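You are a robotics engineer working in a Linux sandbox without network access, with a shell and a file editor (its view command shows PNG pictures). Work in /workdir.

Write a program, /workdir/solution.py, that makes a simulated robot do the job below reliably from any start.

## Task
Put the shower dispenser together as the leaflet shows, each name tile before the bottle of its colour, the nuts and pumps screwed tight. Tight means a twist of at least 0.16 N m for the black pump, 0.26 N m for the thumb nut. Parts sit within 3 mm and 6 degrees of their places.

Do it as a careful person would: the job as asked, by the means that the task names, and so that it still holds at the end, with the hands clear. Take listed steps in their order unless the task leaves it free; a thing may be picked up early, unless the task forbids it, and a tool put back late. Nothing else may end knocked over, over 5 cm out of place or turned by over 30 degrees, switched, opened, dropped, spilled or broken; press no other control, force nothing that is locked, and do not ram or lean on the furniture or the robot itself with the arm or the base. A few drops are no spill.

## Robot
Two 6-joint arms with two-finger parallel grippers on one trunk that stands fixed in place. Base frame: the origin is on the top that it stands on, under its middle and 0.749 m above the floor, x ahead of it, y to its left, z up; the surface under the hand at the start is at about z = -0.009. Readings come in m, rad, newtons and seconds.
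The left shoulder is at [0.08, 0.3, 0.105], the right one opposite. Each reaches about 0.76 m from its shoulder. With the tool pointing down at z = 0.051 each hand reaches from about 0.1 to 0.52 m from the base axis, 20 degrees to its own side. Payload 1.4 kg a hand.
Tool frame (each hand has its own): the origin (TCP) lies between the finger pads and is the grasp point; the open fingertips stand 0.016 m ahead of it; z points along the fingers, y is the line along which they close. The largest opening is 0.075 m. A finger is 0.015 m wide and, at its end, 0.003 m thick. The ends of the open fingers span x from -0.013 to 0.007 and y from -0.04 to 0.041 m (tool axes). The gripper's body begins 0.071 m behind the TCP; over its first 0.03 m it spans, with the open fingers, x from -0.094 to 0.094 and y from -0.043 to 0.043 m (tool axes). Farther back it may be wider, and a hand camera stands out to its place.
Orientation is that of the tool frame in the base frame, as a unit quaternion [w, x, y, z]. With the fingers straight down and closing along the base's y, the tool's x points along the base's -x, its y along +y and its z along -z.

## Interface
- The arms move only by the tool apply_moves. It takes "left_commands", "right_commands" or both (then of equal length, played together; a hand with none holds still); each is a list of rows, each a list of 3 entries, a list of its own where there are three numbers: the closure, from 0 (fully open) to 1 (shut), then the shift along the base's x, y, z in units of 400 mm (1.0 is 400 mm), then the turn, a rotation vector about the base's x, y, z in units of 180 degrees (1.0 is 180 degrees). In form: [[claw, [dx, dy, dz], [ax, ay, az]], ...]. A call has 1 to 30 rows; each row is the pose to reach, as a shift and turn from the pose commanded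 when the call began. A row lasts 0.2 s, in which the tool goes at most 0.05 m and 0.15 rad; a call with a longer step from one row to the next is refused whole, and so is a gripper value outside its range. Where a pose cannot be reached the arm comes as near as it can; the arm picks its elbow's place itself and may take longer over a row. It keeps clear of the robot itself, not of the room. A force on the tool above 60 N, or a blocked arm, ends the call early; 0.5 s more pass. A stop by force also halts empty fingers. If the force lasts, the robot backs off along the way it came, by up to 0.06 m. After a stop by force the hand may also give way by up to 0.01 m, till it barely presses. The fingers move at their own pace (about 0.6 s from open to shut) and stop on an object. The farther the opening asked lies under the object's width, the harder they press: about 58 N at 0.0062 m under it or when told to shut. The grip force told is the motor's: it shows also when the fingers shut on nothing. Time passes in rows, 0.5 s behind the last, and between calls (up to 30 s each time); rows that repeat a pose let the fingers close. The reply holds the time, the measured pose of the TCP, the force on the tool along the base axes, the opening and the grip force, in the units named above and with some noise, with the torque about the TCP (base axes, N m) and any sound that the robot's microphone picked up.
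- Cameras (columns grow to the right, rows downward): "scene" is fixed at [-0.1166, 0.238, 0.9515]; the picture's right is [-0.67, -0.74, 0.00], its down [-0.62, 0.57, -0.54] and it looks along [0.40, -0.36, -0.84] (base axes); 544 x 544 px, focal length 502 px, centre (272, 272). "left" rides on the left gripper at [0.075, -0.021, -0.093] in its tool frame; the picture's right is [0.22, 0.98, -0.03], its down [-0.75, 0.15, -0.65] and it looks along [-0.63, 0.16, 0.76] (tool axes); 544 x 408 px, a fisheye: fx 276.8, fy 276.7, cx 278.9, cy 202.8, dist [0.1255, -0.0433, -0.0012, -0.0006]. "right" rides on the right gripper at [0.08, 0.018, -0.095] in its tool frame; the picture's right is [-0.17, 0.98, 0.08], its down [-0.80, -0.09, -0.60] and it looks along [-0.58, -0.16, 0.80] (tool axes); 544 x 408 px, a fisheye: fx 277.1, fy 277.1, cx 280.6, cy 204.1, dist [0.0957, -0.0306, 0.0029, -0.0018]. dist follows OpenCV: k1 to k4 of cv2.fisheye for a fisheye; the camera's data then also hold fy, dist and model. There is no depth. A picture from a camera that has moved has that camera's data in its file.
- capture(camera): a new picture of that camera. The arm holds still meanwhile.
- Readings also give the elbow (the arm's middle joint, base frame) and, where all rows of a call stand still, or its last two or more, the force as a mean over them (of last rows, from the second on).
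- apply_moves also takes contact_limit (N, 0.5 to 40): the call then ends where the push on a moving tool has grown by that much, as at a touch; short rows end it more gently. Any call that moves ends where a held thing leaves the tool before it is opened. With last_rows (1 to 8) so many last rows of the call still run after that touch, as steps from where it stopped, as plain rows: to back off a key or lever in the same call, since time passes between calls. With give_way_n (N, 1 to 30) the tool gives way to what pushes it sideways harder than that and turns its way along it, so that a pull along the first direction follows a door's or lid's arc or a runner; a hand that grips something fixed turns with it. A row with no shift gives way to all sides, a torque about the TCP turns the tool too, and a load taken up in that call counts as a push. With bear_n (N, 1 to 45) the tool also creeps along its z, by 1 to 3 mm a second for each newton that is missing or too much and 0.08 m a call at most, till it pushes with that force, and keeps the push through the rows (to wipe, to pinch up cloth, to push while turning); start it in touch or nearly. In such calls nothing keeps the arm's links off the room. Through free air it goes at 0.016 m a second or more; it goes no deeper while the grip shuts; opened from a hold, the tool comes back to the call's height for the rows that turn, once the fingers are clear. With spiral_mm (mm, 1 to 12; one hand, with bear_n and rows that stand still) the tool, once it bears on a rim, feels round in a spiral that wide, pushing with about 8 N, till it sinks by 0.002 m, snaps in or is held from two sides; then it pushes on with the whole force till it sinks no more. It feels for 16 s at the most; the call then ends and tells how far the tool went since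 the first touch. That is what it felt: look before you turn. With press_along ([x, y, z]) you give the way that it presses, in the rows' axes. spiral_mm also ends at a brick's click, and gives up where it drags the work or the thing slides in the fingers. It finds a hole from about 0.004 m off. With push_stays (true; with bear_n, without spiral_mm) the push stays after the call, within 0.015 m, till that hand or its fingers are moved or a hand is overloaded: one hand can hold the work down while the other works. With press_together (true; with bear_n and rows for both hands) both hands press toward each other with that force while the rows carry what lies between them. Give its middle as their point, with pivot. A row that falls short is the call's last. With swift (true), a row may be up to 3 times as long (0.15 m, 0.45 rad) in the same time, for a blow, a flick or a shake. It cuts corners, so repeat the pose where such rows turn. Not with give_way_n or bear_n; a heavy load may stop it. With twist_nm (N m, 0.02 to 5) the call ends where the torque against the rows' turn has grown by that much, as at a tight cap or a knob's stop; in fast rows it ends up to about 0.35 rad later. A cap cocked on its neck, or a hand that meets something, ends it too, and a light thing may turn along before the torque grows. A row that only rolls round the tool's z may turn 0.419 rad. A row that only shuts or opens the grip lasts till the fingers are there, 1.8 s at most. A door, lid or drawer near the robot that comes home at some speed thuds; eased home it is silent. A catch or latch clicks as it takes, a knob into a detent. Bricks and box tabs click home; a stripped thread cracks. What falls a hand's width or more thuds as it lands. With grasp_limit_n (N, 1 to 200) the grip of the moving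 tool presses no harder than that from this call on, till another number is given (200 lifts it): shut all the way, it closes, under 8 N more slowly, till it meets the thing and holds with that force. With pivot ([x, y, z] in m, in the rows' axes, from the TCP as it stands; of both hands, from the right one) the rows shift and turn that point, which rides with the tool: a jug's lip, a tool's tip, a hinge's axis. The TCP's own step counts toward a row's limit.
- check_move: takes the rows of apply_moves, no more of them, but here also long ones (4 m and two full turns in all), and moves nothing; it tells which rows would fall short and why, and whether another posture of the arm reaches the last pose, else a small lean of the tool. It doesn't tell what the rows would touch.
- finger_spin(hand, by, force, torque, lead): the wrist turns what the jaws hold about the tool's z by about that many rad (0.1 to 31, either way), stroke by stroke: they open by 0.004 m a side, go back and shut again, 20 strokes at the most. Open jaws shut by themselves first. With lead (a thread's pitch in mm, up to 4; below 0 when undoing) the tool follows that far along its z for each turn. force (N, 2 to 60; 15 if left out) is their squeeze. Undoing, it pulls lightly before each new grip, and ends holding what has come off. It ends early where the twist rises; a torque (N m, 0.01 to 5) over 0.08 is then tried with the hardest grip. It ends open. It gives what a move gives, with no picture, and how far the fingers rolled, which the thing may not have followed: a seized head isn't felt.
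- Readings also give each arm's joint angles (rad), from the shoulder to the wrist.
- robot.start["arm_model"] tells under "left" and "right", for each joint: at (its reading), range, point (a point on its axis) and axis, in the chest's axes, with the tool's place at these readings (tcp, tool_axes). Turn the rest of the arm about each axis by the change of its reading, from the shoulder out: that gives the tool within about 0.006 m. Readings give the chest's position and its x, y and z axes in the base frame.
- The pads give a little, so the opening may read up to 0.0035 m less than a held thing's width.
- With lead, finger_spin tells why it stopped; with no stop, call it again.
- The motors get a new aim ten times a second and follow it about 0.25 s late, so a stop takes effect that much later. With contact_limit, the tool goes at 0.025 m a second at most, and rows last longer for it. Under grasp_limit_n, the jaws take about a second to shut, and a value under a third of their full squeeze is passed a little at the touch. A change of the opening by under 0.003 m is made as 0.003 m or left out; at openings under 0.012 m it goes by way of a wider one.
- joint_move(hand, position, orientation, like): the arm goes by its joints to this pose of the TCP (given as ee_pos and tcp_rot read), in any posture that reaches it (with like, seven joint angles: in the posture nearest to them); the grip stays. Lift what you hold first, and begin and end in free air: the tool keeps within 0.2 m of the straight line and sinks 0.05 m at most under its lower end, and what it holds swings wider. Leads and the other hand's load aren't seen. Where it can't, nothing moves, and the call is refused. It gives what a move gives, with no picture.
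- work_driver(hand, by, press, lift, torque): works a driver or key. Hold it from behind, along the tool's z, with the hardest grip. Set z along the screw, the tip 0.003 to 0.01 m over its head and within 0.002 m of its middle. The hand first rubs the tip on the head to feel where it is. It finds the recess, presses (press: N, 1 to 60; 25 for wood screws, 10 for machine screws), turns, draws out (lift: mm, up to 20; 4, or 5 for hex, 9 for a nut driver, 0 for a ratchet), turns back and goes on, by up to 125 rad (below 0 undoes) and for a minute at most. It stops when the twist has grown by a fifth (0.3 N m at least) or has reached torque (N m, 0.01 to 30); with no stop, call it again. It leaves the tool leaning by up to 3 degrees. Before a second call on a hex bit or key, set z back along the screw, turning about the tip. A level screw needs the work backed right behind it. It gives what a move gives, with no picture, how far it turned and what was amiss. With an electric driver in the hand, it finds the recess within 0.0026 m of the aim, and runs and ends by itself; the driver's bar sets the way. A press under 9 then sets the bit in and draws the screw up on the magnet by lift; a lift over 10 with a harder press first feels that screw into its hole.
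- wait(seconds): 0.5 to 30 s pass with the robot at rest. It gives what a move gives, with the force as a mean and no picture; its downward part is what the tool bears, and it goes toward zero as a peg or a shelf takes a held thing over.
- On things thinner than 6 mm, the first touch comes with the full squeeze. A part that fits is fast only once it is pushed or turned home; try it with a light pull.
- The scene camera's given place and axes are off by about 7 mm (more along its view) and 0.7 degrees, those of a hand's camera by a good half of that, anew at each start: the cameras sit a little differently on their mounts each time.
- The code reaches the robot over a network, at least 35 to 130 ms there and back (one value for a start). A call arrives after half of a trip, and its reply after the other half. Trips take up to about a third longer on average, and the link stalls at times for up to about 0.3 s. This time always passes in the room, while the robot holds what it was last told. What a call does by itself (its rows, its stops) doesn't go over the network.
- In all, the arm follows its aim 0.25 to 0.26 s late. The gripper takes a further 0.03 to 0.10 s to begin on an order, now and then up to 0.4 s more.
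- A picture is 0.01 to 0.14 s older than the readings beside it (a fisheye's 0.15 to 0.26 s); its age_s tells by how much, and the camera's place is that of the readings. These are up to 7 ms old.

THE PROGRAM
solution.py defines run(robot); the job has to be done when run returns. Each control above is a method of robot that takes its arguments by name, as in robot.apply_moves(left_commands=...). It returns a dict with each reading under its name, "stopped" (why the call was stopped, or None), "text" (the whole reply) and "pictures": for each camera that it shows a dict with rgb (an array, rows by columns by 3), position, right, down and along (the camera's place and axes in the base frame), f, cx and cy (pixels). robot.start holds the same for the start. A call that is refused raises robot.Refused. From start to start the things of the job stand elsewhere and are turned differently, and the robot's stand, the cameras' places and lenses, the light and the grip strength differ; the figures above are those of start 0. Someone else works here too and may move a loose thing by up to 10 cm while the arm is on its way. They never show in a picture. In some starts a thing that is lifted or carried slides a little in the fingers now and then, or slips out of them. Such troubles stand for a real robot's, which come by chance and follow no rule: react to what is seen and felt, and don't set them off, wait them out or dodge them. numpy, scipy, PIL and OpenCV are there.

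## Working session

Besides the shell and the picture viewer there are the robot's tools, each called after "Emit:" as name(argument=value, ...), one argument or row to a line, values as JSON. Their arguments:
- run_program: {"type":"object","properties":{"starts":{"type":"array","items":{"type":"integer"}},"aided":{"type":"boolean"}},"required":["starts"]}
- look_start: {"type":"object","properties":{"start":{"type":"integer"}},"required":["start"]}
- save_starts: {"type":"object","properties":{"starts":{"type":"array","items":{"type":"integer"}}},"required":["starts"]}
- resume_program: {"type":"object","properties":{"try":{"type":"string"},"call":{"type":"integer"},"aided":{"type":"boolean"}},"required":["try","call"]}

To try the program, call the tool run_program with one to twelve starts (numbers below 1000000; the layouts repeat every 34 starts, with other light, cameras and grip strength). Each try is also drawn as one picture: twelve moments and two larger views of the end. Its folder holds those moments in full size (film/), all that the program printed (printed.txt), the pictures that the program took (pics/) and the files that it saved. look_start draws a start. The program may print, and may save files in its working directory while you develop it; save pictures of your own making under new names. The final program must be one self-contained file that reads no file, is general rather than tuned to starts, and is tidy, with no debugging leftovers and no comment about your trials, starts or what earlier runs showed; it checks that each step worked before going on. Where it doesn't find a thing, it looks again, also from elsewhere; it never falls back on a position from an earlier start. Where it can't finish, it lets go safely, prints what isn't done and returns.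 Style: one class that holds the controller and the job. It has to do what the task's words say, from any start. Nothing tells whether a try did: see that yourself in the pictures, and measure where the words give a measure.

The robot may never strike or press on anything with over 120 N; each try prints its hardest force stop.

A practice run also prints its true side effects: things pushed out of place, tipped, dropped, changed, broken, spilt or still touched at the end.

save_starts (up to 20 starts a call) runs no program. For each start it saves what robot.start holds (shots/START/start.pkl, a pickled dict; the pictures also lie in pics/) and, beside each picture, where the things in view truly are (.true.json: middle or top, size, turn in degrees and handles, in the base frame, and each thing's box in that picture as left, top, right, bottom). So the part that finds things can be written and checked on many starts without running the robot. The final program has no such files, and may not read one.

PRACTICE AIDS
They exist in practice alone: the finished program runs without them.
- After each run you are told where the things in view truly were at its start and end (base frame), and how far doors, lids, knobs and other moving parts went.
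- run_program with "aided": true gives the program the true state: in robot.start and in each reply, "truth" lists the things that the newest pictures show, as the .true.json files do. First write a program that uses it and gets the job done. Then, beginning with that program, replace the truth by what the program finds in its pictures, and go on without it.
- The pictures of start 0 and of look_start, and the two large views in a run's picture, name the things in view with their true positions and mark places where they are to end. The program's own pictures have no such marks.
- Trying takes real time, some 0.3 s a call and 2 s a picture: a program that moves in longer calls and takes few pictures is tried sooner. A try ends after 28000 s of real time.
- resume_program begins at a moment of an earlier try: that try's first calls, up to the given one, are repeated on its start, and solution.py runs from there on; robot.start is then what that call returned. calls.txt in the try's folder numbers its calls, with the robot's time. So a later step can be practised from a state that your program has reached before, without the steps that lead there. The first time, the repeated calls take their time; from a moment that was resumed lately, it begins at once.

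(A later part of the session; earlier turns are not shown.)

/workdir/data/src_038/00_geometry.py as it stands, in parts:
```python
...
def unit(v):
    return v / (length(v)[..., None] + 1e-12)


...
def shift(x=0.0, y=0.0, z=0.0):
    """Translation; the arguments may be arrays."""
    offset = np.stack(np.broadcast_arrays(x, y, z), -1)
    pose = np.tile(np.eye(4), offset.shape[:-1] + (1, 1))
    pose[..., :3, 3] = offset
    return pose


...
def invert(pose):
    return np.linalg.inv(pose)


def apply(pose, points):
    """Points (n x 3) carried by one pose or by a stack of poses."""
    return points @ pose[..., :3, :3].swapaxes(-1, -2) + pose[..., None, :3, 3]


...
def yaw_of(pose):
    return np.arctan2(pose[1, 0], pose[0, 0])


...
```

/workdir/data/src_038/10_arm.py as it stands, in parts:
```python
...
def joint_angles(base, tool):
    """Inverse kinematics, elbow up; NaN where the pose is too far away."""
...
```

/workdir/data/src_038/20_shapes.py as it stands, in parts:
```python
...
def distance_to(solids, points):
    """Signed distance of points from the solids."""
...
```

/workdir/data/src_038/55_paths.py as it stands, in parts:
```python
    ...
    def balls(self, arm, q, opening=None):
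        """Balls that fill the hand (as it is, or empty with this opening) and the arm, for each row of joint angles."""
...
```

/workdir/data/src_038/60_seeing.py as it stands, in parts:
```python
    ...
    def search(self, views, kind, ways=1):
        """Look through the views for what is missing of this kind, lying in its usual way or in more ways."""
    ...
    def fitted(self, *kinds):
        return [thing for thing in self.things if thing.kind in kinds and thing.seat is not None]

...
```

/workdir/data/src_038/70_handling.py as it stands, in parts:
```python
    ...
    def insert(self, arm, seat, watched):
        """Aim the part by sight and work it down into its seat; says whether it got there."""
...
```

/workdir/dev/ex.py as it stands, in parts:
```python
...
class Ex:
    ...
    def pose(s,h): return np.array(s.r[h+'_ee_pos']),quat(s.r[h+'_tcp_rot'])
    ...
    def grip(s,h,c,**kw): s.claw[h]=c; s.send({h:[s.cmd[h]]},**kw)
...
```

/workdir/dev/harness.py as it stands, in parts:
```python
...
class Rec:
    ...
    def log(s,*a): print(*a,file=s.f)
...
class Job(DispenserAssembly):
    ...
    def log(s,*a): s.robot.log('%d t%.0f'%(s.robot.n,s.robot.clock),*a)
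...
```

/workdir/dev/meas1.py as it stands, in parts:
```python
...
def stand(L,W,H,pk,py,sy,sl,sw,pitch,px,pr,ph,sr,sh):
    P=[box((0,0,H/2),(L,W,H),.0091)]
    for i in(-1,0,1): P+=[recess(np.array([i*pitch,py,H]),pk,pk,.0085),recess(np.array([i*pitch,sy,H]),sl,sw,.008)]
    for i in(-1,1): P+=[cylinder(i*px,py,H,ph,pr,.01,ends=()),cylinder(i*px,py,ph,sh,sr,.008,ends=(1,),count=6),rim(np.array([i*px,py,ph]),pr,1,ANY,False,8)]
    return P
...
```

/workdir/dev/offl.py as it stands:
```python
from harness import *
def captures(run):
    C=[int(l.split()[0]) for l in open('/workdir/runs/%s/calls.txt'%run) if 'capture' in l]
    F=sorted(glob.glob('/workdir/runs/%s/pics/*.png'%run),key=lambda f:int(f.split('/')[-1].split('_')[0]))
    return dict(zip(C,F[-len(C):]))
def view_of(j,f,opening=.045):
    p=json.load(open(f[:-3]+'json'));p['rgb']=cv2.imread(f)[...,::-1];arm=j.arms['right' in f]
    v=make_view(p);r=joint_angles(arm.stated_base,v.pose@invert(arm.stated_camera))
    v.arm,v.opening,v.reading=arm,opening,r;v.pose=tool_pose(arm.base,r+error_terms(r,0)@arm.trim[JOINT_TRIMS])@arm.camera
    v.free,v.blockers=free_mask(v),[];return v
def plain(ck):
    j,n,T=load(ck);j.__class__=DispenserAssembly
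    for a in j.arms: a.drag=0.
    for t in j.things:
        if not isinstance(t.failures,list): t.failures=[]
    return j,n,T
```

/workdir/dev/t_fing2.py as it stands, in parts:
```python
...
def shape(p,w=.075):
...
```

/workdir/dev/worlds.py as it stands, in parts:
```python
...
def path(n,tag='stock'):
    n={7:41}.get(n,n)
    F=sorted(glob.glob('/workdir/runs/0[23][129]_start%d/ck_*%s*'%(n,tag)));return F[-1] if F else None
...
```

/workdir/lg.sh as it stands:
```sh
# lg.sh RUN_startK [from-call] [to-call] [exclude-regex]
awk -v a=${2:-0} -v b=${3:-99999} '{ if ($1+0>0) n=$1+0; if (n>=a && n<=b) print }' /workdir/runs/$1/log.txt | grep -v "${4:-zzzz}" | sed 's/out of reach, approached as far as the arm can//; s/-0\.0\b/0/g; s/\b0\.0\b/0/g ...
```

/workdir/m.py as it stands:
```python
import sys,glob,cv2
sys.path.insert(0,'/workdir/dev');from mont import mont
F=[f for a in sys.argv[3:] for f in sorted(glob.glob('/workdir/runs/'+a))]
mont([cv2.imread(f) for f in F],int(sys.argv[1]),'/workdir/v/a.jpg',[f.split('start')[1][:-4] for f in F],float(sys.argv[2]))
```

```bash
cd /workdir && ./lg.sh 038_start12 1405 1546 'stand1\|refit3' | grep -v "REFUSED" | awk '/would meet/{c++; if(c>8)next} {print}'; ls runs/038_start12/o_1[45]*; cat src/10_arm.py
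```

```text
1405 t2984 stand2 0.43 n392 [-1.0 0.6 1.0 | -0.2 -0.1 0] z 1.4
1409 t2991 stand4 0.55 n738 [-0.6 -0.1 -0.9 | 0.2 0.1 0] z 0.5
1409 t2991 SEATED cream tile (-0 0) foot 16 yaw 180 tilt 0 want foot 16
1409 t2991 TAKE tile left cost 4.5 lean 35 w45 [0.162 0.264 0.004] 
1413 t3005 refit1 tile 0.56 [0.2 0.3 -0.1 | 0 0 0] true off 10 tilt 0/0
1413 t3005 settle 0 [1.1 -0.2 0.4 | 0.1 -0.5 0.1] -> [1.1 -0.2 0.4 | 0.1 -0.5 0.1]
1414 t3008 settle 0 [0.6 0.1 1.1 | 0.2 -0.2 -0.2] -> [0.6 0.1 1.1 | 0.2 -0.2 -0.2]
1415 t3009 width 44.6 of 45.0
1422 t3031 held 0.70 [2.9 -2.2 -0.2 | 1.8 4.7 2.0]
1422 t3031 OVER kin 23.8 [-1.6 1.0 25.7 | 4.6 2.6 -0.5] orange tile (0 -3) foot 42 yaw 0 tilt 1
1427 t3039 settle 5 [0.7 3.3 7.2 | 4.1 -4.2 -0.5] -> [0.3 -0.1 0 | 2.8 -3.4 1.1]
1429 t3039 held 0.71 [0.9 -0.5 -0.1 | 0.2 1.2 0.7]
1429 t3039 OVER kin 18.5 [1.0 1.1 18.8 | 5.1 1.9 0.5] orange tile (3 -3) foot 35 yaw 1 tilt 1
1438 t3052 settle 9 [1.0 -0.1 3.6 | 2.8 -4.8 0.6] -> [0 -0.1 -0.3 | 2.3 -2.3 0.4]
1444 t3060 held 0.69 [1.7 0.1 1.0 | -0.1 3.7 -0.1]
1444 t3060 OVER kin 20.8 [0.8 1.7 21.0 | 3.7 0 0.3] orange tile (2 -3) foot 36 yaw 1 tilt 6
1453 t3073 settle 9 [1.2 -0.3 5.8 | 0.8 -3.5 0.4] -> [-0.9 0.3 -1.5 | 1.7 -2.1 -0.1]
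1459 t3081 held 0.71 [2.4 1.9 1.0 | -1.9 4.2 -1.4]
1459 t3081 OVER kin 21.8 [1.4 2.0 21.5 | 4.6 -2.1 0.8] orange tile (1 -4) foot 37 yaw 1 tilt 9
1468 t3094 settle 9 [2.5 -0.4 6.3 | -1.3 -4.5 0.9] -> [0 0.1 -0.8 | -0.4 -3.1 0.5]
1474 t3102 held 0.73 [2.1 1.0 0.2 | -0.9 3.3 -1.1]
1474 t3102 OVER kin 21.4 [1.9 2.8 22.3 | 3.6 -1.0 0.8] orange tile (1 -4) foot 38 yaw 1 tilt 13
1483 t3115 settle 9 [1.9 -0.5 7.1 | -0.2 -3.4 0.8] -> [0 -0.1 0.4 | 1.1 -2.5 -0.2]
1489 t3123 held 0.72 [2.4 -0.5 1.1 | 0.8 4.3 0.7]
1489 t3123 OVER kin 23.3 [1.4 3.5 24.0 | 4.8 1.0 -0.4] orange tile (1 -5) foot 39 yaw 0 tilt 17
1498 t3136 settle 9 [3.5 -1.3 8.8 | 1.9 -4.5 -0.3] -> [0.7 0.2 0.2 | 2.3 -2.7 0.8]
1504 t3144 held 0.74 [2.2 0.4 0.5 | -0.1 3.4 0.2]
1504 t3144 OVER kin 21.1 [0.8 3.4 21.0 | 3.6 0 0.1] orange tile (0 -6) foot 38 yaw 0 tilt 21
1513 t3157 settle 9 [3.7 1.1 5.9 | 0.7 -3.3 0.2] -> [-0.8 -0.2 -0.1 | 0.8 -1.7 0.4]
   #1516 apply_moves left hand : row 3 (row 3: the arm would meet the other arm; short by 0.007 m and 0.017 rad)
1520 t3163 held 0.65 [1.1 -0.6 0.1 | 0.9 1.8 1.2]
1520 t3163 OVER kin 15.9 [0.1 -1.0 15.6 | 3.0 1.6 -0.9] orange tile (-0 -11) foot 33 yaw 0 tilt 24
   #1521 apply_moves left hand : row 1 (row 1: the arm would meet the other arm; short by 0.009 m and 0.07 rad)
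   #1524 apply_moves left hand : row 1 (row 1: the arm would meet the other arm; short by 0.011 m and 0.087 rad)
   #1527 apply_moves left hand : row 1 (row 1: the arm would meet the other arm; short by 0.012 m and 0.105 rad)
   #1530 apply_moves left hand : row 1 (row 1: the arm would meet the other arm; short by 0.012 m and 0.087 rad)
   #1533 apply_moves left hand : row 1 (row 1: the arm would meet the other arm; short by 0.013 m and 0.087 rad)
   #1536 apply_moves left hand : row 1 (row 1: the arm would meet the other arm; short by 0.016 m and 0.122 rad)
   #1539 apply_moves left hand : row 1 (row 1: the arm would meet the other arm; short by 0.013 m and 0.087 rad)
1545 t3178 settle 25 [-2.5 0.3 0.5 | 2.3 -2.7 -0.9] -> [7.4 -5.4 5.6 | 0.1 -5.4 2.3]
runs/038_start12/o_1413_refit0.jpg
runs/038_start12/o_1422_held.jpg
runs/038_start12/o_1422_side.jpg
runs/038_start12/o_1429_held.jpg
runs/038_start12/o_1429_side.jpg
runs/038_start12/o_1444_held.jpg
runs/038_start12/o_1444_side.jpg
runs/038_start12/o_1459_held.jpg
runs/038_start12/o_1459_side.jpg
runs/038_start12/o_1474_held.jpg
runs/038_start12/o_1474_side.jpg
runs/038_start12/o_1489_held.jpg
runs/038_start12/o_1489_side.jpg
runs/038_start12/o_1504_held.jpg
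runs/038_start12/o_1504_side.jpg
runs/038_start12/o_1520_held.jpg
runs/038_start12/o_1520_side.jpg
runs/038_start12/o_1557_held.jpg
runs/038_start12/o_1557_side.jpg
# ---------------------------------------------------------------- the arms
# Joint angles q: swing, shoulder, elbow, wrist pitch, wrist yaw, roll.
# side is 1 for the left arm and -1 for the right one.

UPPER_ARM, FOREARM, WRIST, ELBOW_BEND = 0.264, 0.2522, 0.074, 0.2402
TCP_FROM_WRIST = np.array([0.044, 0.0, 0.1663])
JOINT_LOW = np.array([-2.58, -1.53, 0.3, -1.535, -1.5, -2.055])
JOINT_HIGH = np.array([2.58, 2.05, 3.05, 1.535, 1.5, 2.055])
# The widest opening of the fingers, and by how much they open wider than what they take.
FULL_OPENING, SPARE = 0.075, 0.012
# How far a joint's command must lead it, backward and forward, to overcome its friction; what share of its load
# adds to that friction; and by what share of the lead the joint jerks when it comes free.
DEAD_BAND = np.array([(0.8, 0.85, 0.85, 1.35, 0.95, 0.95), (0.65, 0.4, 0.45, 1.3, 0.95, 0.95)]) * DEG
LOAD_FRICTION = np.array([[0.175], [0.125]])
JERK = np.array([0.08, 0.14, 0.12, 0.07, 0.06, 0.05])
STIFFNESS = np.array([80, 80, 80, 40, 10, 10])
JOINT_SETS = np.array(list(itertools.product((0, 1), repeat=6))[1:])
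# Expected value and spread of what is calibrated: six joint offsets, four flexes under weight and
# three plays; the camera's shift and turn on its mount; the shift and turn of the arm's base.
JOINT_TRIMS, CAMERA_TRIMS, BASE_TRIMS = np.s_[:13], np.s_[13:19], np.s_[19:]
TRIM_MEAN = np.r_[np.zeros(6), np.array([0.035, 0.03, 0.19, 0.18, 0.09, 0.05, 0.18]) * DEG,
                  np.zeros(6), 0, 0, 0.005, 0, -DEG, 0]
TRIM_SPREAD = np.r_[np.array([0.4, 0.5, 1, 1.7, 1.5, 2.5, 0.015, 0.02, 0.05, 0.07, 0.04, 0.06, 0.1]) * DEG,
                    0.005, 0.003, 0.005, np.full(3, 0.25 * DEG), 0.01, 0.004, 0.006, np.array([0.2, 0.4, 0.1]) * DEG]


def linkage(base, q):
    """A point on each joint's axis, these axes, and the tool's pose."""
    swing, shoulder, elbow, pitch, yaw, roll = np.moveaxis(np.asarray(q, float), -1, 0)
    plane = base @ turn("z", swing)
    out, across, up, origin = np.moveaxis(plane[..., :3, :], -1, 0)
    points = [origin, origin + 0.02 * out]
    for size, angle in ((UPPER_ARM, shoulder), (FOREARM, shoulder + elbow - ELBOW_BEND),
                        (WRIST, shoulder + elbow + pitch)):
        points.append(points[-1] + size * (np.sin(angle)[..., None] * out + np.cos(angle)[..., None] * up))
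    wrist = plane @ turn("y", shoulder + elbow + pitch)
    tool = wrist @ turn("x", yaw) @ turn("z", roll)
    tool[..., :3, 3] = points[-1] + tool[..., :3, :3] @ TCP_FROM_WRIST
    axes = [up, across, across, across, wrist[..., :3, 0], tool[..., :3, 2]]
    return np.stack(points + points[-1:], -2), np.stack(axes, -2), tool


def tool_pose(base, q):
    return linkage(base, q)[2]


def joint_angles(base, tool):
    """Inverse kinematics, elbow up; NaN where the pose is too far away."""
    tool = invert(base) @ tool
    wrist = tool[..., :3, 3] - tool[..., :3, :3] @ TCP_FROM_WRIST
    swing = np.arctan2(wrist[..., 1], wrist[..., 0])
    local = turn("z", -swing) @ tool
    slope = np.arctan2(local[..., 0, 2], local[..., 2, 2]) % (2 * np.pi)
    out = length(wrist[..., :2]) - 0.02 - WRIST * np.sin(slope)
    up = wrist[..., 2] - WRIST * np.cos(slope)
    cosine = (out ** 2 + up ** 2 - UPPER_ARM ** 2 - FOREARM ** 2) / (2 * UPPER_ARM * FOREARM)
    bend = np.arccos(np.where(np.abs(cosine) <= 1, cosine, np.nan))
    shoulder = np.arctan2(out, up) - np.arctan2(FOREARM * np.sin(bend), UPPER_ARM + FOREARM * cosine)
    return np.stack([swing, shoulder, bend + ELBOW_BEND, slope - shoulder - bend - ELBOW_BEND,
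                     -np.arcsin(np.clip(local[..., 1, 2], -1, 1)),
                     np.arctan2(local[..., 1, 0], local[..., 1, 1])], -1)


def jacobian(base, q, point):
    """Shift (rows 0-2) and turn (rows 3-5) of a point of the hand for each joint."""
    points, axes, _ = linkage(base, q)
    return np.r_[np.cross(axes, point - points).T, axes.T]


def load_on(q):
    """The torque that the arm's weight puts on each joint."""
    points, axes, tool = linkage(shift(), q)
    masses = np.array([1.47, 0.98, 0.47, 0.4, 0.7])
    centres = np.array([points[1:3].mean(0), points[2:4].mean(0), points[4], points[4] + 0.036 * tool[:3, 2],
                        points[4] + tool[:3, :3] @ [0.005, 0, 0.07]])
    return 9.81 * masses @ np.tril(dot(np.cross(axes, Z), centres[:, None] - points), 1)


def error_terms(q, heading):
    """Matrix from the joint trims to the true joint angles less the readings."""
    load = load_on(q)
    play = np.diag([-heading, 0, 0, np.tanh(load[3] / 0.1), np.tanh(load[4] / 0.1), 0])
    return np.c_[np.eye(6), np.diag(load)[:, 1:5], play[:, [0, 3, 4]]]


def lead_for(arm, q, ways):
    """What to add to the command of joints that are to move in these ways (from -1 to 1), for rows of angles."""
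    bands = DEAD_BAND + arm.drag + [LOAD_FRICTION * np.abs(load_on(row)) / STIFFNESS for row in q]
    return ways * np.where(ways > 0, bands[:, 1], bands[:, 0])


def finger_balls(opening):
    """Balls (x, y, z, radius) that fill the two fingers, in the tool frame."""
    rows = ((0.014, 0.002, (-0.008, -0.002, 0.004)), (0.007, 0.0025, (-0.013, -0.005, 0.003)),
            (-0.002, 0.0035, (-0.02, -0.009, 0.002)), (-0.012, 0.0045, (-0.028, -0.014, 0.001)),
            (-0.024, 0.007, (-0.037, -0.019, -0.001)), (-0.038, 0.01, (-0.048, -0.026, -0.003)),
            (-0.056, 0.014, (-0.07, -0.05, -0.028, -0.006)), (-0.068, 0.009, (-0.092,)))
    return np.array([(x, sign * (opening / 2 + radius), z, radius)
                     for sign in (1, -1) for z, radius, places in rows for x in places])


def hand_balls(side, opening):
    """Balls that fill the fingers, the gripper's body and its camera."""
    plate = [(x, y, -0.084, 0.014) for x in (-0.083, -0.058, -0.033, -0.008) for y in (-0.03, 0, 0.03)]
    motor = [(-0.044, 0, z, 0.033) for z in (-0.11, -0.14, -0.175)]
    stalk = [(x, -0.2 * x * side, -0.122, 0.012) for x in (0, 0.025, 0.05)]
    return np.r_[finger_balls(opening), plate, motor, stalk, [(0.087, -0.017 * side, -0.108, 0.024)]]


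def carry(poses, balls):
    """The balls, once for each pose."""
    return np.dstack([apply(poses, balls[:, :3]), np.tile(balls[:, 3], (len(poses), 1))])


def link_balls(points, axes):
    """Balls that fill the arm from the shoulder to the wrist, in the base frame."""
    shoulder, elbow, knuckle, wrist = (points[..., i, :] for i in range(1, 5))
    crown = elbow + 0.06 * unit(np.cross(knuckle - elbow, axes[..., 1, :]))
    centres = ([shoulder + k * (elbow - shoulder) for k in (0, 0.27, 0.52, 0.76, 1)]
               + [crown + k * (knuckle - crown) for k in (0.15, 0.36, 0.57, 0.78, 1)]
               + [wrist + 0.07 * unit(np.cross(wrist - knuckle, axes[..., 1, :]))])
    centres = np.stack(centres, -2)
    radii = np.array([0.045, 0.042, 0.042, 0.042, 0.055, 0.055, 0.04, 0.04, 0.04, 0.045, 0.042])
    return np.concatenate([centres, np.broadcast_to(radii[:, None], centres.shape[:-1] + (1,))], -1)


def subdivide(path, step):
    """The joint path, less its start, in steps of at most step (m) and 3 * step (rad) of the tool."""
    steps = []
    for start, end in zip(path, path[1:]):
        poses = tool_pose(shift(), np.linspace(start, end, 9))
        change = np.diff(poses, axis=0)
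        fastest = max(length(change[:, :3, 3]).max(), length(length(change[:, :3, :3])).max() / 18 ** 0.5)
        steps.extend(np.linspace(start, end, int(8.2 * fastest / step) + 2)[1:])
    return np.array(steps)
```

```bash
cd /workdir && python m.py 2 0.9 '038_start12/o_1429*' '038_start12/o_1489*'
```

```text
(no output)
```

View /workdir/v/a.jpg

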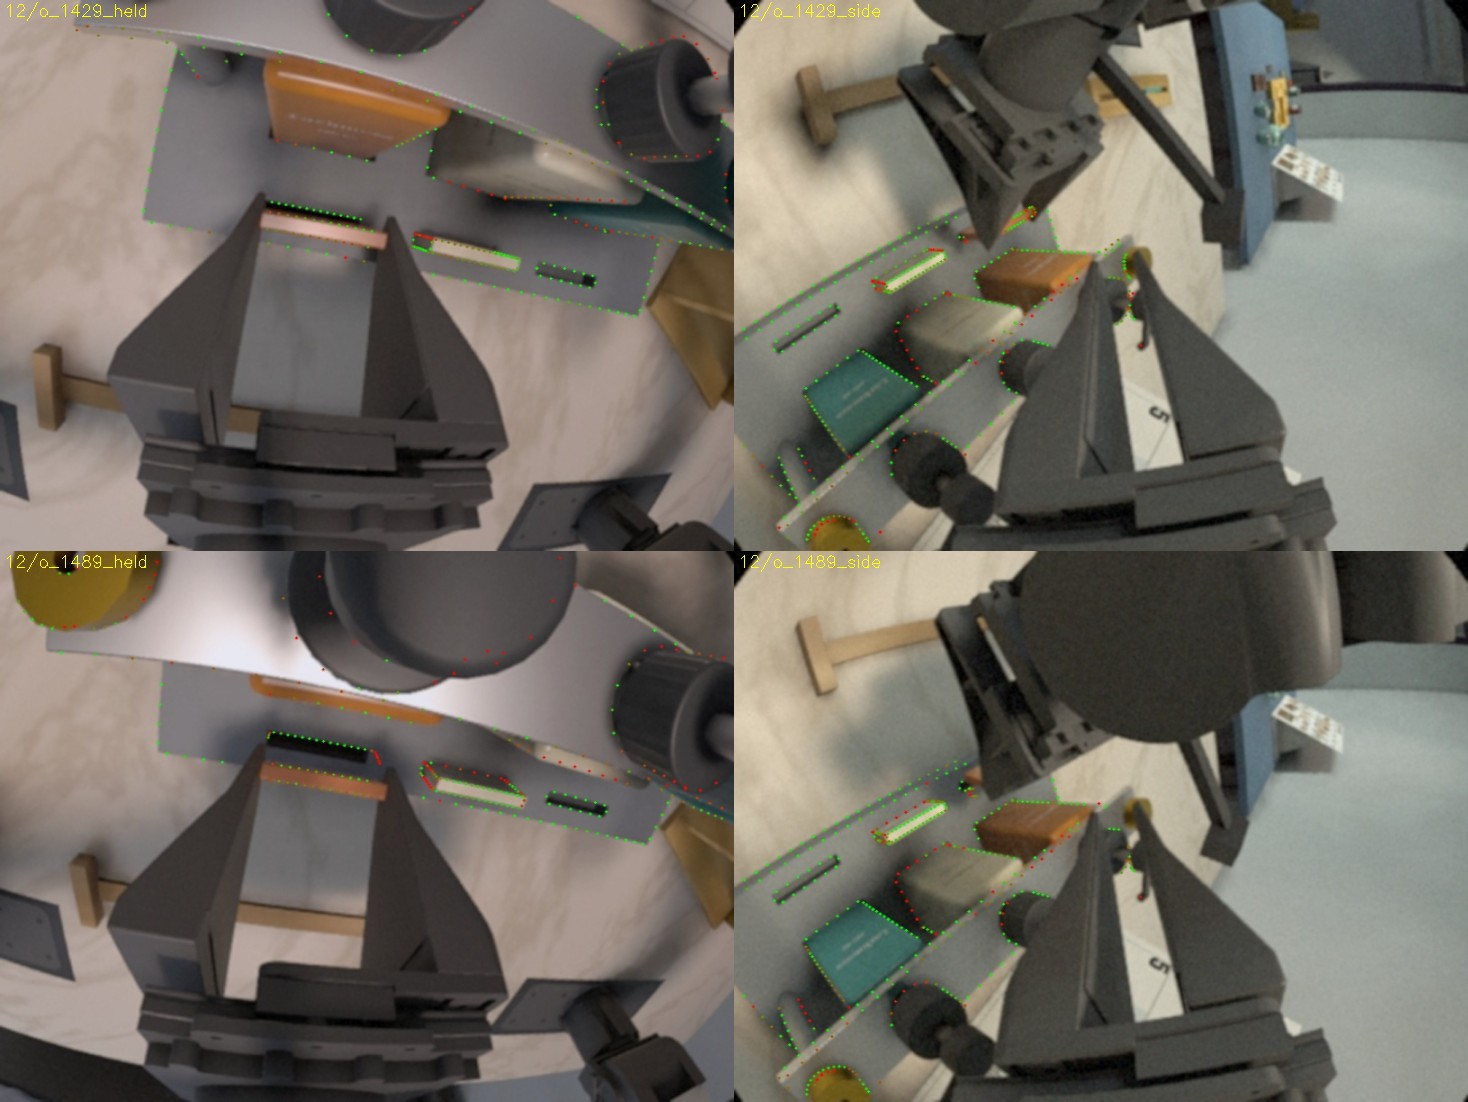

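```bash
cd /workdir && cat > dev/t_yaw.py <<'E'
import sys,re,glob,numpy as np
for f in sorted(glob.glob('/workdir/runs/%s_start*/log.txt'%sys.argv[1])):
    out=[];pend=None
    for l in open(f):
        m=re.search(r'stroke (\w+) (\S+) (RESISTED)?',l)
        if m: pend=m[1][0]+('R' if m[3] else '')
        m=re.search(r' stand\d+ \S+ n\d+ \[(.*)\|(.*)\]',l)
        if m:
            d=np.array(m[1].split(),float);y=float(m[2].split()[2])
            if (pend and 'R' in pend) or abs(y)>1.2: out.append('%s%.0f'%(pend or l.split()[0]+':',y))
            pend=None
    print(f.split('/')[-2],' '.join(out))
E
python dev/t_yaw.py 038; ./lg.sh 038_start8 1490 1560 'stand1\|refit3' | head -50; grep "TAKE tile" runs/038_start8/log.txt
```

```text
038_start1 nR-0 nR0 nR0 nR0 pR-0 pR0 pR0 pR-0 pR-0 pR0
038_start10 nR0 nR-1 628:2 nR0 nR-2 p-1 pR1 pR-0 pR-0 pR0 p-2 pR0 pR-1
038_start11 572:-2 625:-2 nR0 nR-0 nR1 nR1 nR0 1286:2 1301:2 pR0 pR-0 pR0 pR-0 pR0 pR-0
038_start12 nR0 nR-0 nR0 nR-0 pR0 pR0 pR-0 pR-0 pR-0 pR-0
038_start13 nR0 nR0 nR-1 nR-0 nR-1 p-2 pR-4 pR-5 pR-1 pR-0 pR-1 pR0
038_start16 nR0 nR-0 nR0 nR-0 pR-0 pR-0 pR-1 pR-1 pR0 pR-1
038_start2 nR0 nR0 nR0 nR0 nR-0 nR0 pR-0 pR0 p-2 pR-1 pR-2 pR0 pR-1
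038_start33 nR-0 nR-0 nR-0 nR0 p-1 pR-2 pR1 pR-0 pR-1 pR0 pR-1
038_start5 nR0 nR0 nR-0 nR-0 nR-0 nR-0 nR0 nR-0 pR0 pR-0 pR-0 pR-0 pR-0 pR1
038_start6 nR0 nR-0 nR-0 nR-0 pR0 pR-0 pR-0 pR-0 pR-1 pR-1
038_start8 nR-0 nR0 nR-0 nR0 nR0 pR-0 pR-1 p-2 pR-0 pR-2 pR0 pR0
038_start9 nR0 nR-0 nR0 nR-1 pR-0 pR0 pR-0 pR0 1369:1 1389:1 pR-0 pR-0
1492 t3092 held 0.85 [-0.7 0.5 0 | -0.7 -0.7 -0.7]
1493 t3095 settle 0 [-0.2 -0.7 1.8 | 0 -0.2 0.2] -> [-0.2 -0.7 1.8 | 0 -0.2 0.2]
1502 t3112 TAKE tile right cost 6.7 lean -25 w46 [ 0.247 -0.005 -0.   ] 
1506 t3121 refit1 tile 0.71 [-0.6 2.3 -0.8 | 0 0 0] true off 4 tilt 0/0
1507 t3123 settle 1 [0.1 -3.2 2.1 | 0.1 0.1 0] -> [-0.3 -1.4 0 | 0.1 0.1 0.2]
1511 t3129 settle 3 [0.9 0.2 3.1 | 0.4 -0.4 -0.1] -> [0.8 -0.7 -1.4 | -0.2 -0.1 -0.6]
1512 t3131 width 45.7 of 46.4
1518 t3147 held 0.76 [0.2 1.1 -2.6 | 0.5 0.6 1.1]
1518 t3147 OVER kin 23.8 [1.5 -2.9 26.6 | -0.9 -0.2 -1.3] teal tile (1 -3) foot 42 yaw 0 tilt 3
1519 t3149 settle 1 [-5.4 -1.5 7.7 | -0.2 2.8 -1.3] -> [1.4 0.4 4.3 | -0.7 2.6 -0.4]
1521 t3149 held 0.78 [0.2 0.1 -0.5 | 0 -0.2 -0.6]
1521 t3149 OVER kin 23.3 [-0.2 3.0 23.1 | -0.6 -0.8 -0.3] teal tile (0 3) foot 38 yaw 0 tilt 3
1530 t3162 settle 9 [1.8 -0.1 7.5 | -0.9 1.5 -0.3] -> [5.1 -4.1 7.9 | -2.8 1.7 -1.5]
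   MOVED dispenser stand (0.337, -0.219, 0.063) [0.34, -0.219, 0.066] call 1531
   MOVED dispenser stand (0.342, -0.219, 0.067) [0.337, -0.219, 0.063] call 1534
1536 t3170 held 0.73 [0.1 -0.1 0 | 0.9 0.3 1.0]
1536 t3170 OVER kin 32.4 [-1.3 -1.2 32.2 | -0.6 -0.3 -0.9] teal tile (-2 -1) foot 47 yaw 1 tilt 3
1545 t3183 settle 9 [-2.7 1.0 16.7 | -0.3 1.5 -0.9] -> [6.1 -4.4 10.9 | -3.7 3.7 -1.7]
   MOVED dispenser stand (0.339, -0.219, 0.064) [0.342, -0.219, 0.067] call 1546
   MOVED dispenser stand (0.345, -0.219, 0.068) [0.337, -0.219, 0.063] call 1549
1551 t3192 held 0.73 [0.2 0 -0.3 | 0.8 0.2 0.7]
1551 t3192 OVER kin 34.2 [0.2 -3.4 34.9 | -0.5 -0.4 -1.0] teal tile (0 -2) foot 49 yaw 2 tilt 3
1560 t3205 settle 9 [-3.9 0 19.3 | -0.4 1.5 -1.0] -> [5.4 -4.0 10.7 | -3.3 3.4 -1.5]
   MOVED dispenser stand (0.339, -0.219, 0.064) [0.343, -0.219, 0.067] call 1561
   MOVED dispenser stand (0.345, -0.219, 0.068) [0.338, -0.219, 0.063] call 1564
1402 t2917 TAKE tile right cost 2.9 lean -35 w46 [0.286 0.118 0.006] 
1444 t2999 TAKE tile right cost 2.8 lean -35 w46 [0.29  0.043 0.005] 
1482 t3068 TAKE tile left cost 11.2 lean -25 w46 [0.282 0.194 0.005] spot [ 0.245 -0.006]
1502 t3112 TAKE tile right cost 6.7 lean -25 w46 [ 0.247 -0.005 -0.   ] 
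1903 t3708 TAKE tile right cost 5.9 lean -35 w46 [ 0.12   0.116 -0.002] 
```

```bash
cd /workdir && python m.py 2 0.9 '038_start8/o_1521*' '038_start5/o_0313*'
```

```text
(no output)
```

View /workdir/v/a.jpg

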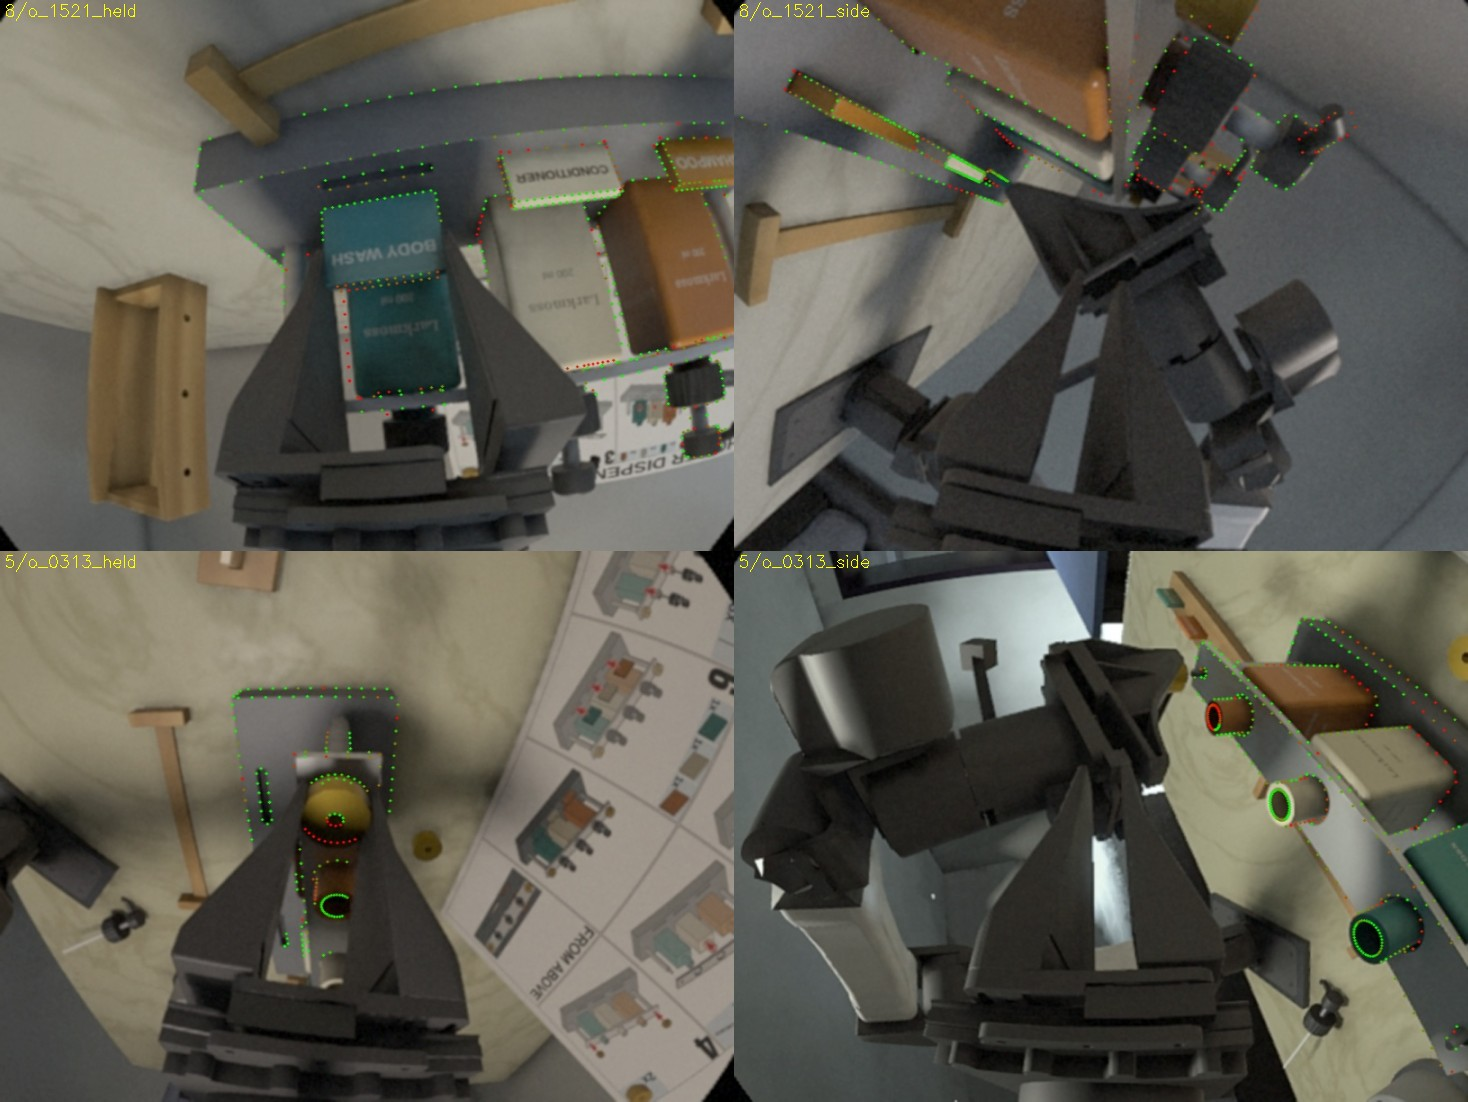

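```bash
cd /workdir && cat > dev/t_x.py <<'E'
from offl import *
j,n,T=plain('038_start8/ck_1502*');m=j.extra
st=[t for t in T.values() if 'stand' in t['name']][0]
for t in T.values():
    if 'black pump' in t['name']: print(t, t['yaw']-st['yaw'])
for p in j.fitted('pump'): print(p.seat[:3,3],yaw_of(p.seat)/DEG,p.pose[:3,3])
print(m.cost,m.seat.round(3),m.grip.round(3))
for h in (0,.01,.02,.03):
    tool=shift(z=h)@j.stand.pose@m.seat@m.grip;q=joint_angles(m.arm.base,tool)
    hand,links=j.balls(m.arm,q[None],.046);B=np.r_[hand[0],links[0]]
    for p in j.fitted('pump','bar'):
        d=distance_to(p.shape.solids,apply(invert(p.pose),B[:,:3]))-B[:,3];k=d.argmin()
        print(h,p.kind,p.seat[0,3].round(3),'%.1f'%(d[k]*1e3),apply(invert(tool),B[k:k+1,:3]).round(3),B[k,3])
E
cd dev && python t_x.py; cd ..; ls runs/038_start8/film | head -20; python - <<'E'
import sys;sys.path.insert(0,'/workdir/dev')
from offl import *
C=captures('038_start8');print([(k,v.split('/')[-1]) for k,v in C.items() if 1515<k<1720])
E
```

```text
{'name': 'black pump', 'centre': [0.178, -0.659, 0.013], 'size': [0.031, 0.046, 0.133], 'yaw': -96.0, 'tilt': 96, 'foot_top_z': [-0.016, 0.043]} -2.0
{'name': 'black pump', 'centre': [0.178, -0.66, 0.037], 'size': [0.031, 0.046, 0.133], 'yaw': -96.0, 'tilt': 96, 'foot_top_z': [0.007, 0.067]} -2.0
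{'name': 'black pump', 'centre': [0.407, -0.303, 0.234], 'size': [0.031, 0.046, 0.133], 'yaw': 118.0, 'tilt': 13, 'foot_top_z': [0.163, 0.305]} 212.0
{'name': 'black pump', 'centre': [0.232, -0.606, 0.011], 'size': [0.031, 0.046, 0.133], 'yaw': 48.0, 'tilt': 90, 'foot_top_z': [-0.008, 0.03]} 142.0
{'name': 'black pump', 'centre': [0.234, -0.608, 0.036], 'size': [0.031, 0.046, 0.133], 'yaw': 52.0, 'tilt': 89, 'foot_top_z': [0.016, 0.056]} 146.0
{'name': 'black pump', 'centre': [0.394, -0.163, 0.247], 'size': [0.031, 0.046, 0.133], 'yaw': 164.0, 'tilt': 1, 'foot_top_z': [0.18, 0.314]} 258.0
{'name': 'black pump', 'centre': [0.174, -0.483, 0.024], 'size': [0.031, 0.046, 0.133], 'yaw': -63.0, 'tilt': 101, 'foot_top_z': [-0.015, 0.064]} 31.0
{'name': 'black pump', 'centre': [0.175, -0.484, 0.05], 'size': [0.031, 0.046, 0.133], 'yaw': -63.0, 'tilt': 101, 'foot_top_z': [0.01, 0.089]} 31.0
{'name': 'black pump', 'centre': [0.218, -0.065, 0.017], 'size': [0.031, 0.046, 0.133], 'yaw': 146.0, 'tilt': 101, 'foot_top_z': [-0.017, 0.052]} 240.0
{'name': 'black pump', 'centre': [0.219, -0.062, 0.039], 'size': [0.031, 0.046, 0.133], 'yaw': 147.0, 'tilt': 101, 'foot_top_z': [0.005, 0.073]} 241.0
{'name': 'black pump', 'centre': [0.359, -0.136, 0.104], 'size': [0.031, 0.046, 0.133], 'yaw': 172.0, 'tilt': 0, 'foot_top_z': [0.038, 0.17]} 266.0
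{'name': 'black pump', 'centre': [0.352, -0.29, 0.104], 'size': [0.031, 0.046, 0.133], 'yaw': 133.0, 'tilt': 0, 'foot_top_z': [0.038, 0.17]} 227.0
{'name': 'black pump', 'centre': [0.358, -0.215, 0.104], 'size': [0.031, 0.046, 0.133], 'yaw': 132.0, 'tilt': 0, 'foot_top_z': [0.038, 0.17]} 226.0
[0.    0.016 0.126] 134.88114838674153 [ 0.355 -0.218  0.127]
[-0.076  0.016  0.126] 175.40850357353926 [ 0.36  -0.142  0.127]
[0.076 0.016 0.126] 137.7312595871935 [ 0.35  -0.293  0.127]
6.6987892951443895 [[ 1.     0.     0.     0.076]
 [-0.     0.999 -0.052 -0.041]
 [-0.     0.052  0.999  0.016]
 [ 0.     0.     0.     1.   ]] [[-0.    -1.     0.    -0.   ]
 [-0.906  0.     0.423 -0.006]
 [-0.423  0.    -0.906  0.038]
 [ 0.     0.     0.     1.   ]]
0 bar -0.0 3.6 [[-0.07  -0.037 -0.056]] 0.014
0 pump 0.0 18.7 [[-0.07   0.037 -0.056]] 0.014
0 pump -0.076 88.6 [[-0.07   0.037 -0.056]] 0.014
0 pump 0.076 6.0 [[-0.083  0.    -0.084]] 0.014
0.01 bar -0.0 10.7 [[-0.048  0.033 -0.038]] 0.01
0.01 pump 0.0 18.8 [[-0.07   0.037 -0.056]] 0.014
0.01 pump -0.076 88.6 [[-0.07   0.037 -0.056]] 0.014
0.01 pump 0.076 6.7 [[-0.083 -0.    -0.084]] 0.014
0.02 bar -0.0 12.4 [[-0.048  0.033 -0.038]] 0.01
0.02 pump 0.0 20.5 [[-0.07   0.037 -0.056]] 0.014
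0.02 pump -0.076 89.2 [[-0.07   0.037 -0.056]] 0.014
0.02 pump 0.076 11.0 [[-0.083 -0.    -0.084]] 0.014
0.03 bar -0.0 16.9 [[-0.037  0.03  -0.024]] 0.007
0.03 pump 0.0 23.9 [[-0.07   0.037 -0.056]] 0.014
0.03 pump -0.076 90.7 [[-0.07   0.037 -0.056]] 0.014
0.03 pump 0.076 18.0 [[-0.083 -0.    -0.084]] 0.014
00_0s.png
01_78s.png
02_143s.png
03_342s.png
04_666s.png
05_1023s.png
06_1258s.png
07_1730s.png
08_2369s.png
09_3075s.png
10_3410s.png
11_3838s.png
[(1517, '1590_right.png'), (1518, '1591_left.png'), (1520, '1593_right.png'), (1521, '1594_left.png'), (1535, '1608_right.png'), (1536, '1609_left.png'), (1550, '1623_right.png'), (1551, '1624_left.png'), (1565, '1638_right.png'), (1566, '1639_left.png'), (1580, '1653_right.png'), (1581, '1654_left.png'), (1595, '1669_right.png'), (1596, '1670_left.png'), (1610, '1684_right.png'), (1611, '1685_left.png'), (1625, '1699_right.png'), (1626, '1700_left.png'), (1642, '1716_right.png'), (1643, '1717_left.png'), (1646, '1720_right.png'), (1647, '1721_left.png'), (1661, '1735_right.png'), (1662, '1736_left.png'), (1676, '1750_right.png'), (1677, '1751_left.png'), (1691, '1765_right.png'), (1692, '1766_left.png'), (1706, '1781_right.png'), (1707, '1782_left.png')]
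```

```bash
cd /workdir && cat > dev/t_x.py <<'E'
from offl import *
import re
for f in sorted(glob.glob('/workdir/runs/03[78]_start*/log.txt')):
  run=f.split('/')[-2]
  for l in open(f):
    mm=re.search(r'^(\d+) .*TAKE tile (\w+) cost (\S+) lean (-[12]5)',l)
    if not mm or 'spot' in l: continue
    j,n,T=plain('%s/ck_%04d_take*'%(run,int(mm[1])));m=j.extra
    print(run,l.strip(),'tilt',np.arccos(m.seat[2,2])/DEG,'s',round(j.scale,3))
    for h in (0,.02):
        tool=shift(z=h)@j.stand.pose@m.seat@m.grip
        for p in j.fitted('pump','bar','bottle'):
            if p.kind!='bar' and abs(p.seat[0,3]-m.seat[0,3])>.01: continue
            P=apply(invert(tool)@p.pose,p.shape.edges[:,:3]);r=p.shape.edges[:,12]
            nrm=unit(np.array([-.076,0,.087]));d=(P-[-.013,0,.016])@nrm-r
            d[(np.abs(P[:,1])>.06)|(P[:,0]<-.11)]=9;k=d.argmin()
            print('   ',h,p.kind,'hull dist %.1f'%(d[k]*1e3),P[k].round(3))
E
cd dev && python t_x.py; cd ..; python - <<'E'
import cv2,numpy as np
ims=[]
for f,(x,y) in (('1594_left',(290,140)),('1591_left',(290,140))):
    im=cv2.imread('/workdir/runs/038_start8/pics/%s.png'%f)[y-80:y+80,x-110:x+110];im=cv2.resize(im,None,fx=4,fy=4,interpolation=cv2.INTER_CUBIC);ims.append((255*(im/255.)**.5).astype(np.uint8))
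cv2.imwrite('/workdir/v/a.jpg',np.hstack(ims))
E
```

```text
037_start1 1351 t2663 TAKE tile left cost 5.4 lean -15 w46 [0.297 0.33  0.006] tilt 0.0 s 1.011
    0 bar hull dist -117.2 [ 0.052 -0.02  -0.083]
    0 bottle hull dist -122.9 [ 0.029 -0.    -0.096]
    0.02 bar hull dist -106.0 [ 0.057 -0.02  -0.064]
    0.02 bottle hull dist -111.7 [ 0.034 -0.    -0.077]
037_start1 1465 t2904 TAKE tile left cost 5.4 lean -15 w46 [0.338 0.395 0.007] tilt 0.0 s 1.011
    0 bar hull dist -117.2 [ 0.052  0.038 -0.083]
    0 bottle hull dist -122.9 [ 0.029  0.    -0.096]
    0.02 bar hull dist -106.0 [ 0.057  0.038 -0.064]
    0.02 bottle hull dist -111.7 [ 0.034 -0.    -0.077]
037_start16 1618 t3028 TAKE tile left cost 7.3 lean -25 w43 [0.147 0.59  0.005] tilt 2.9999999999999227 s 0.94
    0 bar hull dist -3.1 [-0.067 -0.058 -0.035]
    0 bottle hull dist -4.0 [-0.061 -0.016 -0.027]
    0 pump hull dist -12.4 [-0.104  0.    -0.067]
    0.02 bar hull dist 4.0 [-0.058 -0.058 -0.018]
    0.02 bottle hull dist 3.1 [-0.051 -0.016 -0.009]
    0.02 pump hull dist -5.2 [-0.094 -0.    -0.049]
037_start4 1254 t2326 TAKE tile left cost 11.3 lean -25 w46 [0.322 0.614 0.004] tilt 5.9999999999999645 s 0.998
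    0 bar hull dist 3.3 [-0.075 -0.052 -0.034]
    0 bottle hull dist 1.7 [-0.068  0.017 -0.025]
    0 pump hull dist -8.1 [-0.103  0.024 -0.07 ]
    0.02 bar hull dist 9.5 [-0.065 -0.052 -0.016]
    0.02 bottle hull dist 8.0 [-0.058  0.017 -0.008]
    0.02 pump hull dist -1.8 [-0.093  0.024 -0.053]
038_start10 1509 t3146 TAKE tile left cost 14.1 lean -15 w6 [0.17  0.576 0.01 ] tilt 6.000000000000026 s 1.079
    0 bar hull dist -254.5 [ 0.207 -0.057 -0.129]
    0 bottle hull dist -73.1 [ 0.002 -0.052 -0.063]
    0 pump hull dist -96.2 [-0.026 -0.049 -0.12 ]
    0.02 bar hull dist -243.4 [ 0.212 -0.055 -0.11 ]
    0.02 bottle hull dist -61.9 [ 0.007 -0.05  -0.043]
    0.02 pump hull dist -85.1 [-0.021 -0.047 -0.101]
038_start11 1900 t3672 TAKE tile right cost 7.1 lean -25 w46 [0.245 0.095 0.005] tilt 2.9999999999999227 s 0.99
    0 bar hull dist -2.6 [-0.07   0.052 -0.038]
    0 bottle hull dist -3.5 [-0.064  0.017 -0.029]
    0 pump hull dist -12.3 [-0.109 -0.    -0.071]
    0.02 bar hull dist 4.5 [-0.061  0.052 -0.02 ]
    0.02 bottle hull dist 3.6 [-0.055  0.017 -0.011]
    0.02 pump hull dist -5.2 [-0.1   -0.    -0.053]
038_start16 1534 t3208 TAKE tile left cost 8.5 lean -25 w43 [0.146 0.589 0.004] tilt 2.9999999999999227 s 0.94
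    0 bar hull dist -0.6 [-0.068 -0.058 -0.033]
    0 bottle hull dist -1.5 [-0.062  0.016 -0.024]
    0 pump hull dist -9.9 [-0.105 -0.    -0.065]
    0.02 bar hull dist 6.5 [-0.059 -0.058 -0.015]
    0.02 bottle hull dist 5.7 [-0.053  0.016 -0.007]
    0.02 pump hull dist -2.7 [-0.096  0.    -0.047]
038_start8 1502 t3112 TAKE tile right cost 6.7 lean -25 w46 [ 0.247 -0.005 -0.   ] tilt 2.9999999999999227 s 1.009
    0 bar hull dist -2.4 [-0.072  0.053 -0.039]
    0 bottle hull dist -3.4 [-0.065 -0.018 -0.029]
    0 pump hull dist -12.3 [-0.103 -0.    -0.079]
    0.02 bar hull dist 4.7 [-0.062  0.053 -0.021]
    0.02 bottle hull dist 3.8 [-0.056 -0.018 -0.012]
    0.02 pump hull dist -5.2 [-0.102  0.    -0.055]
```

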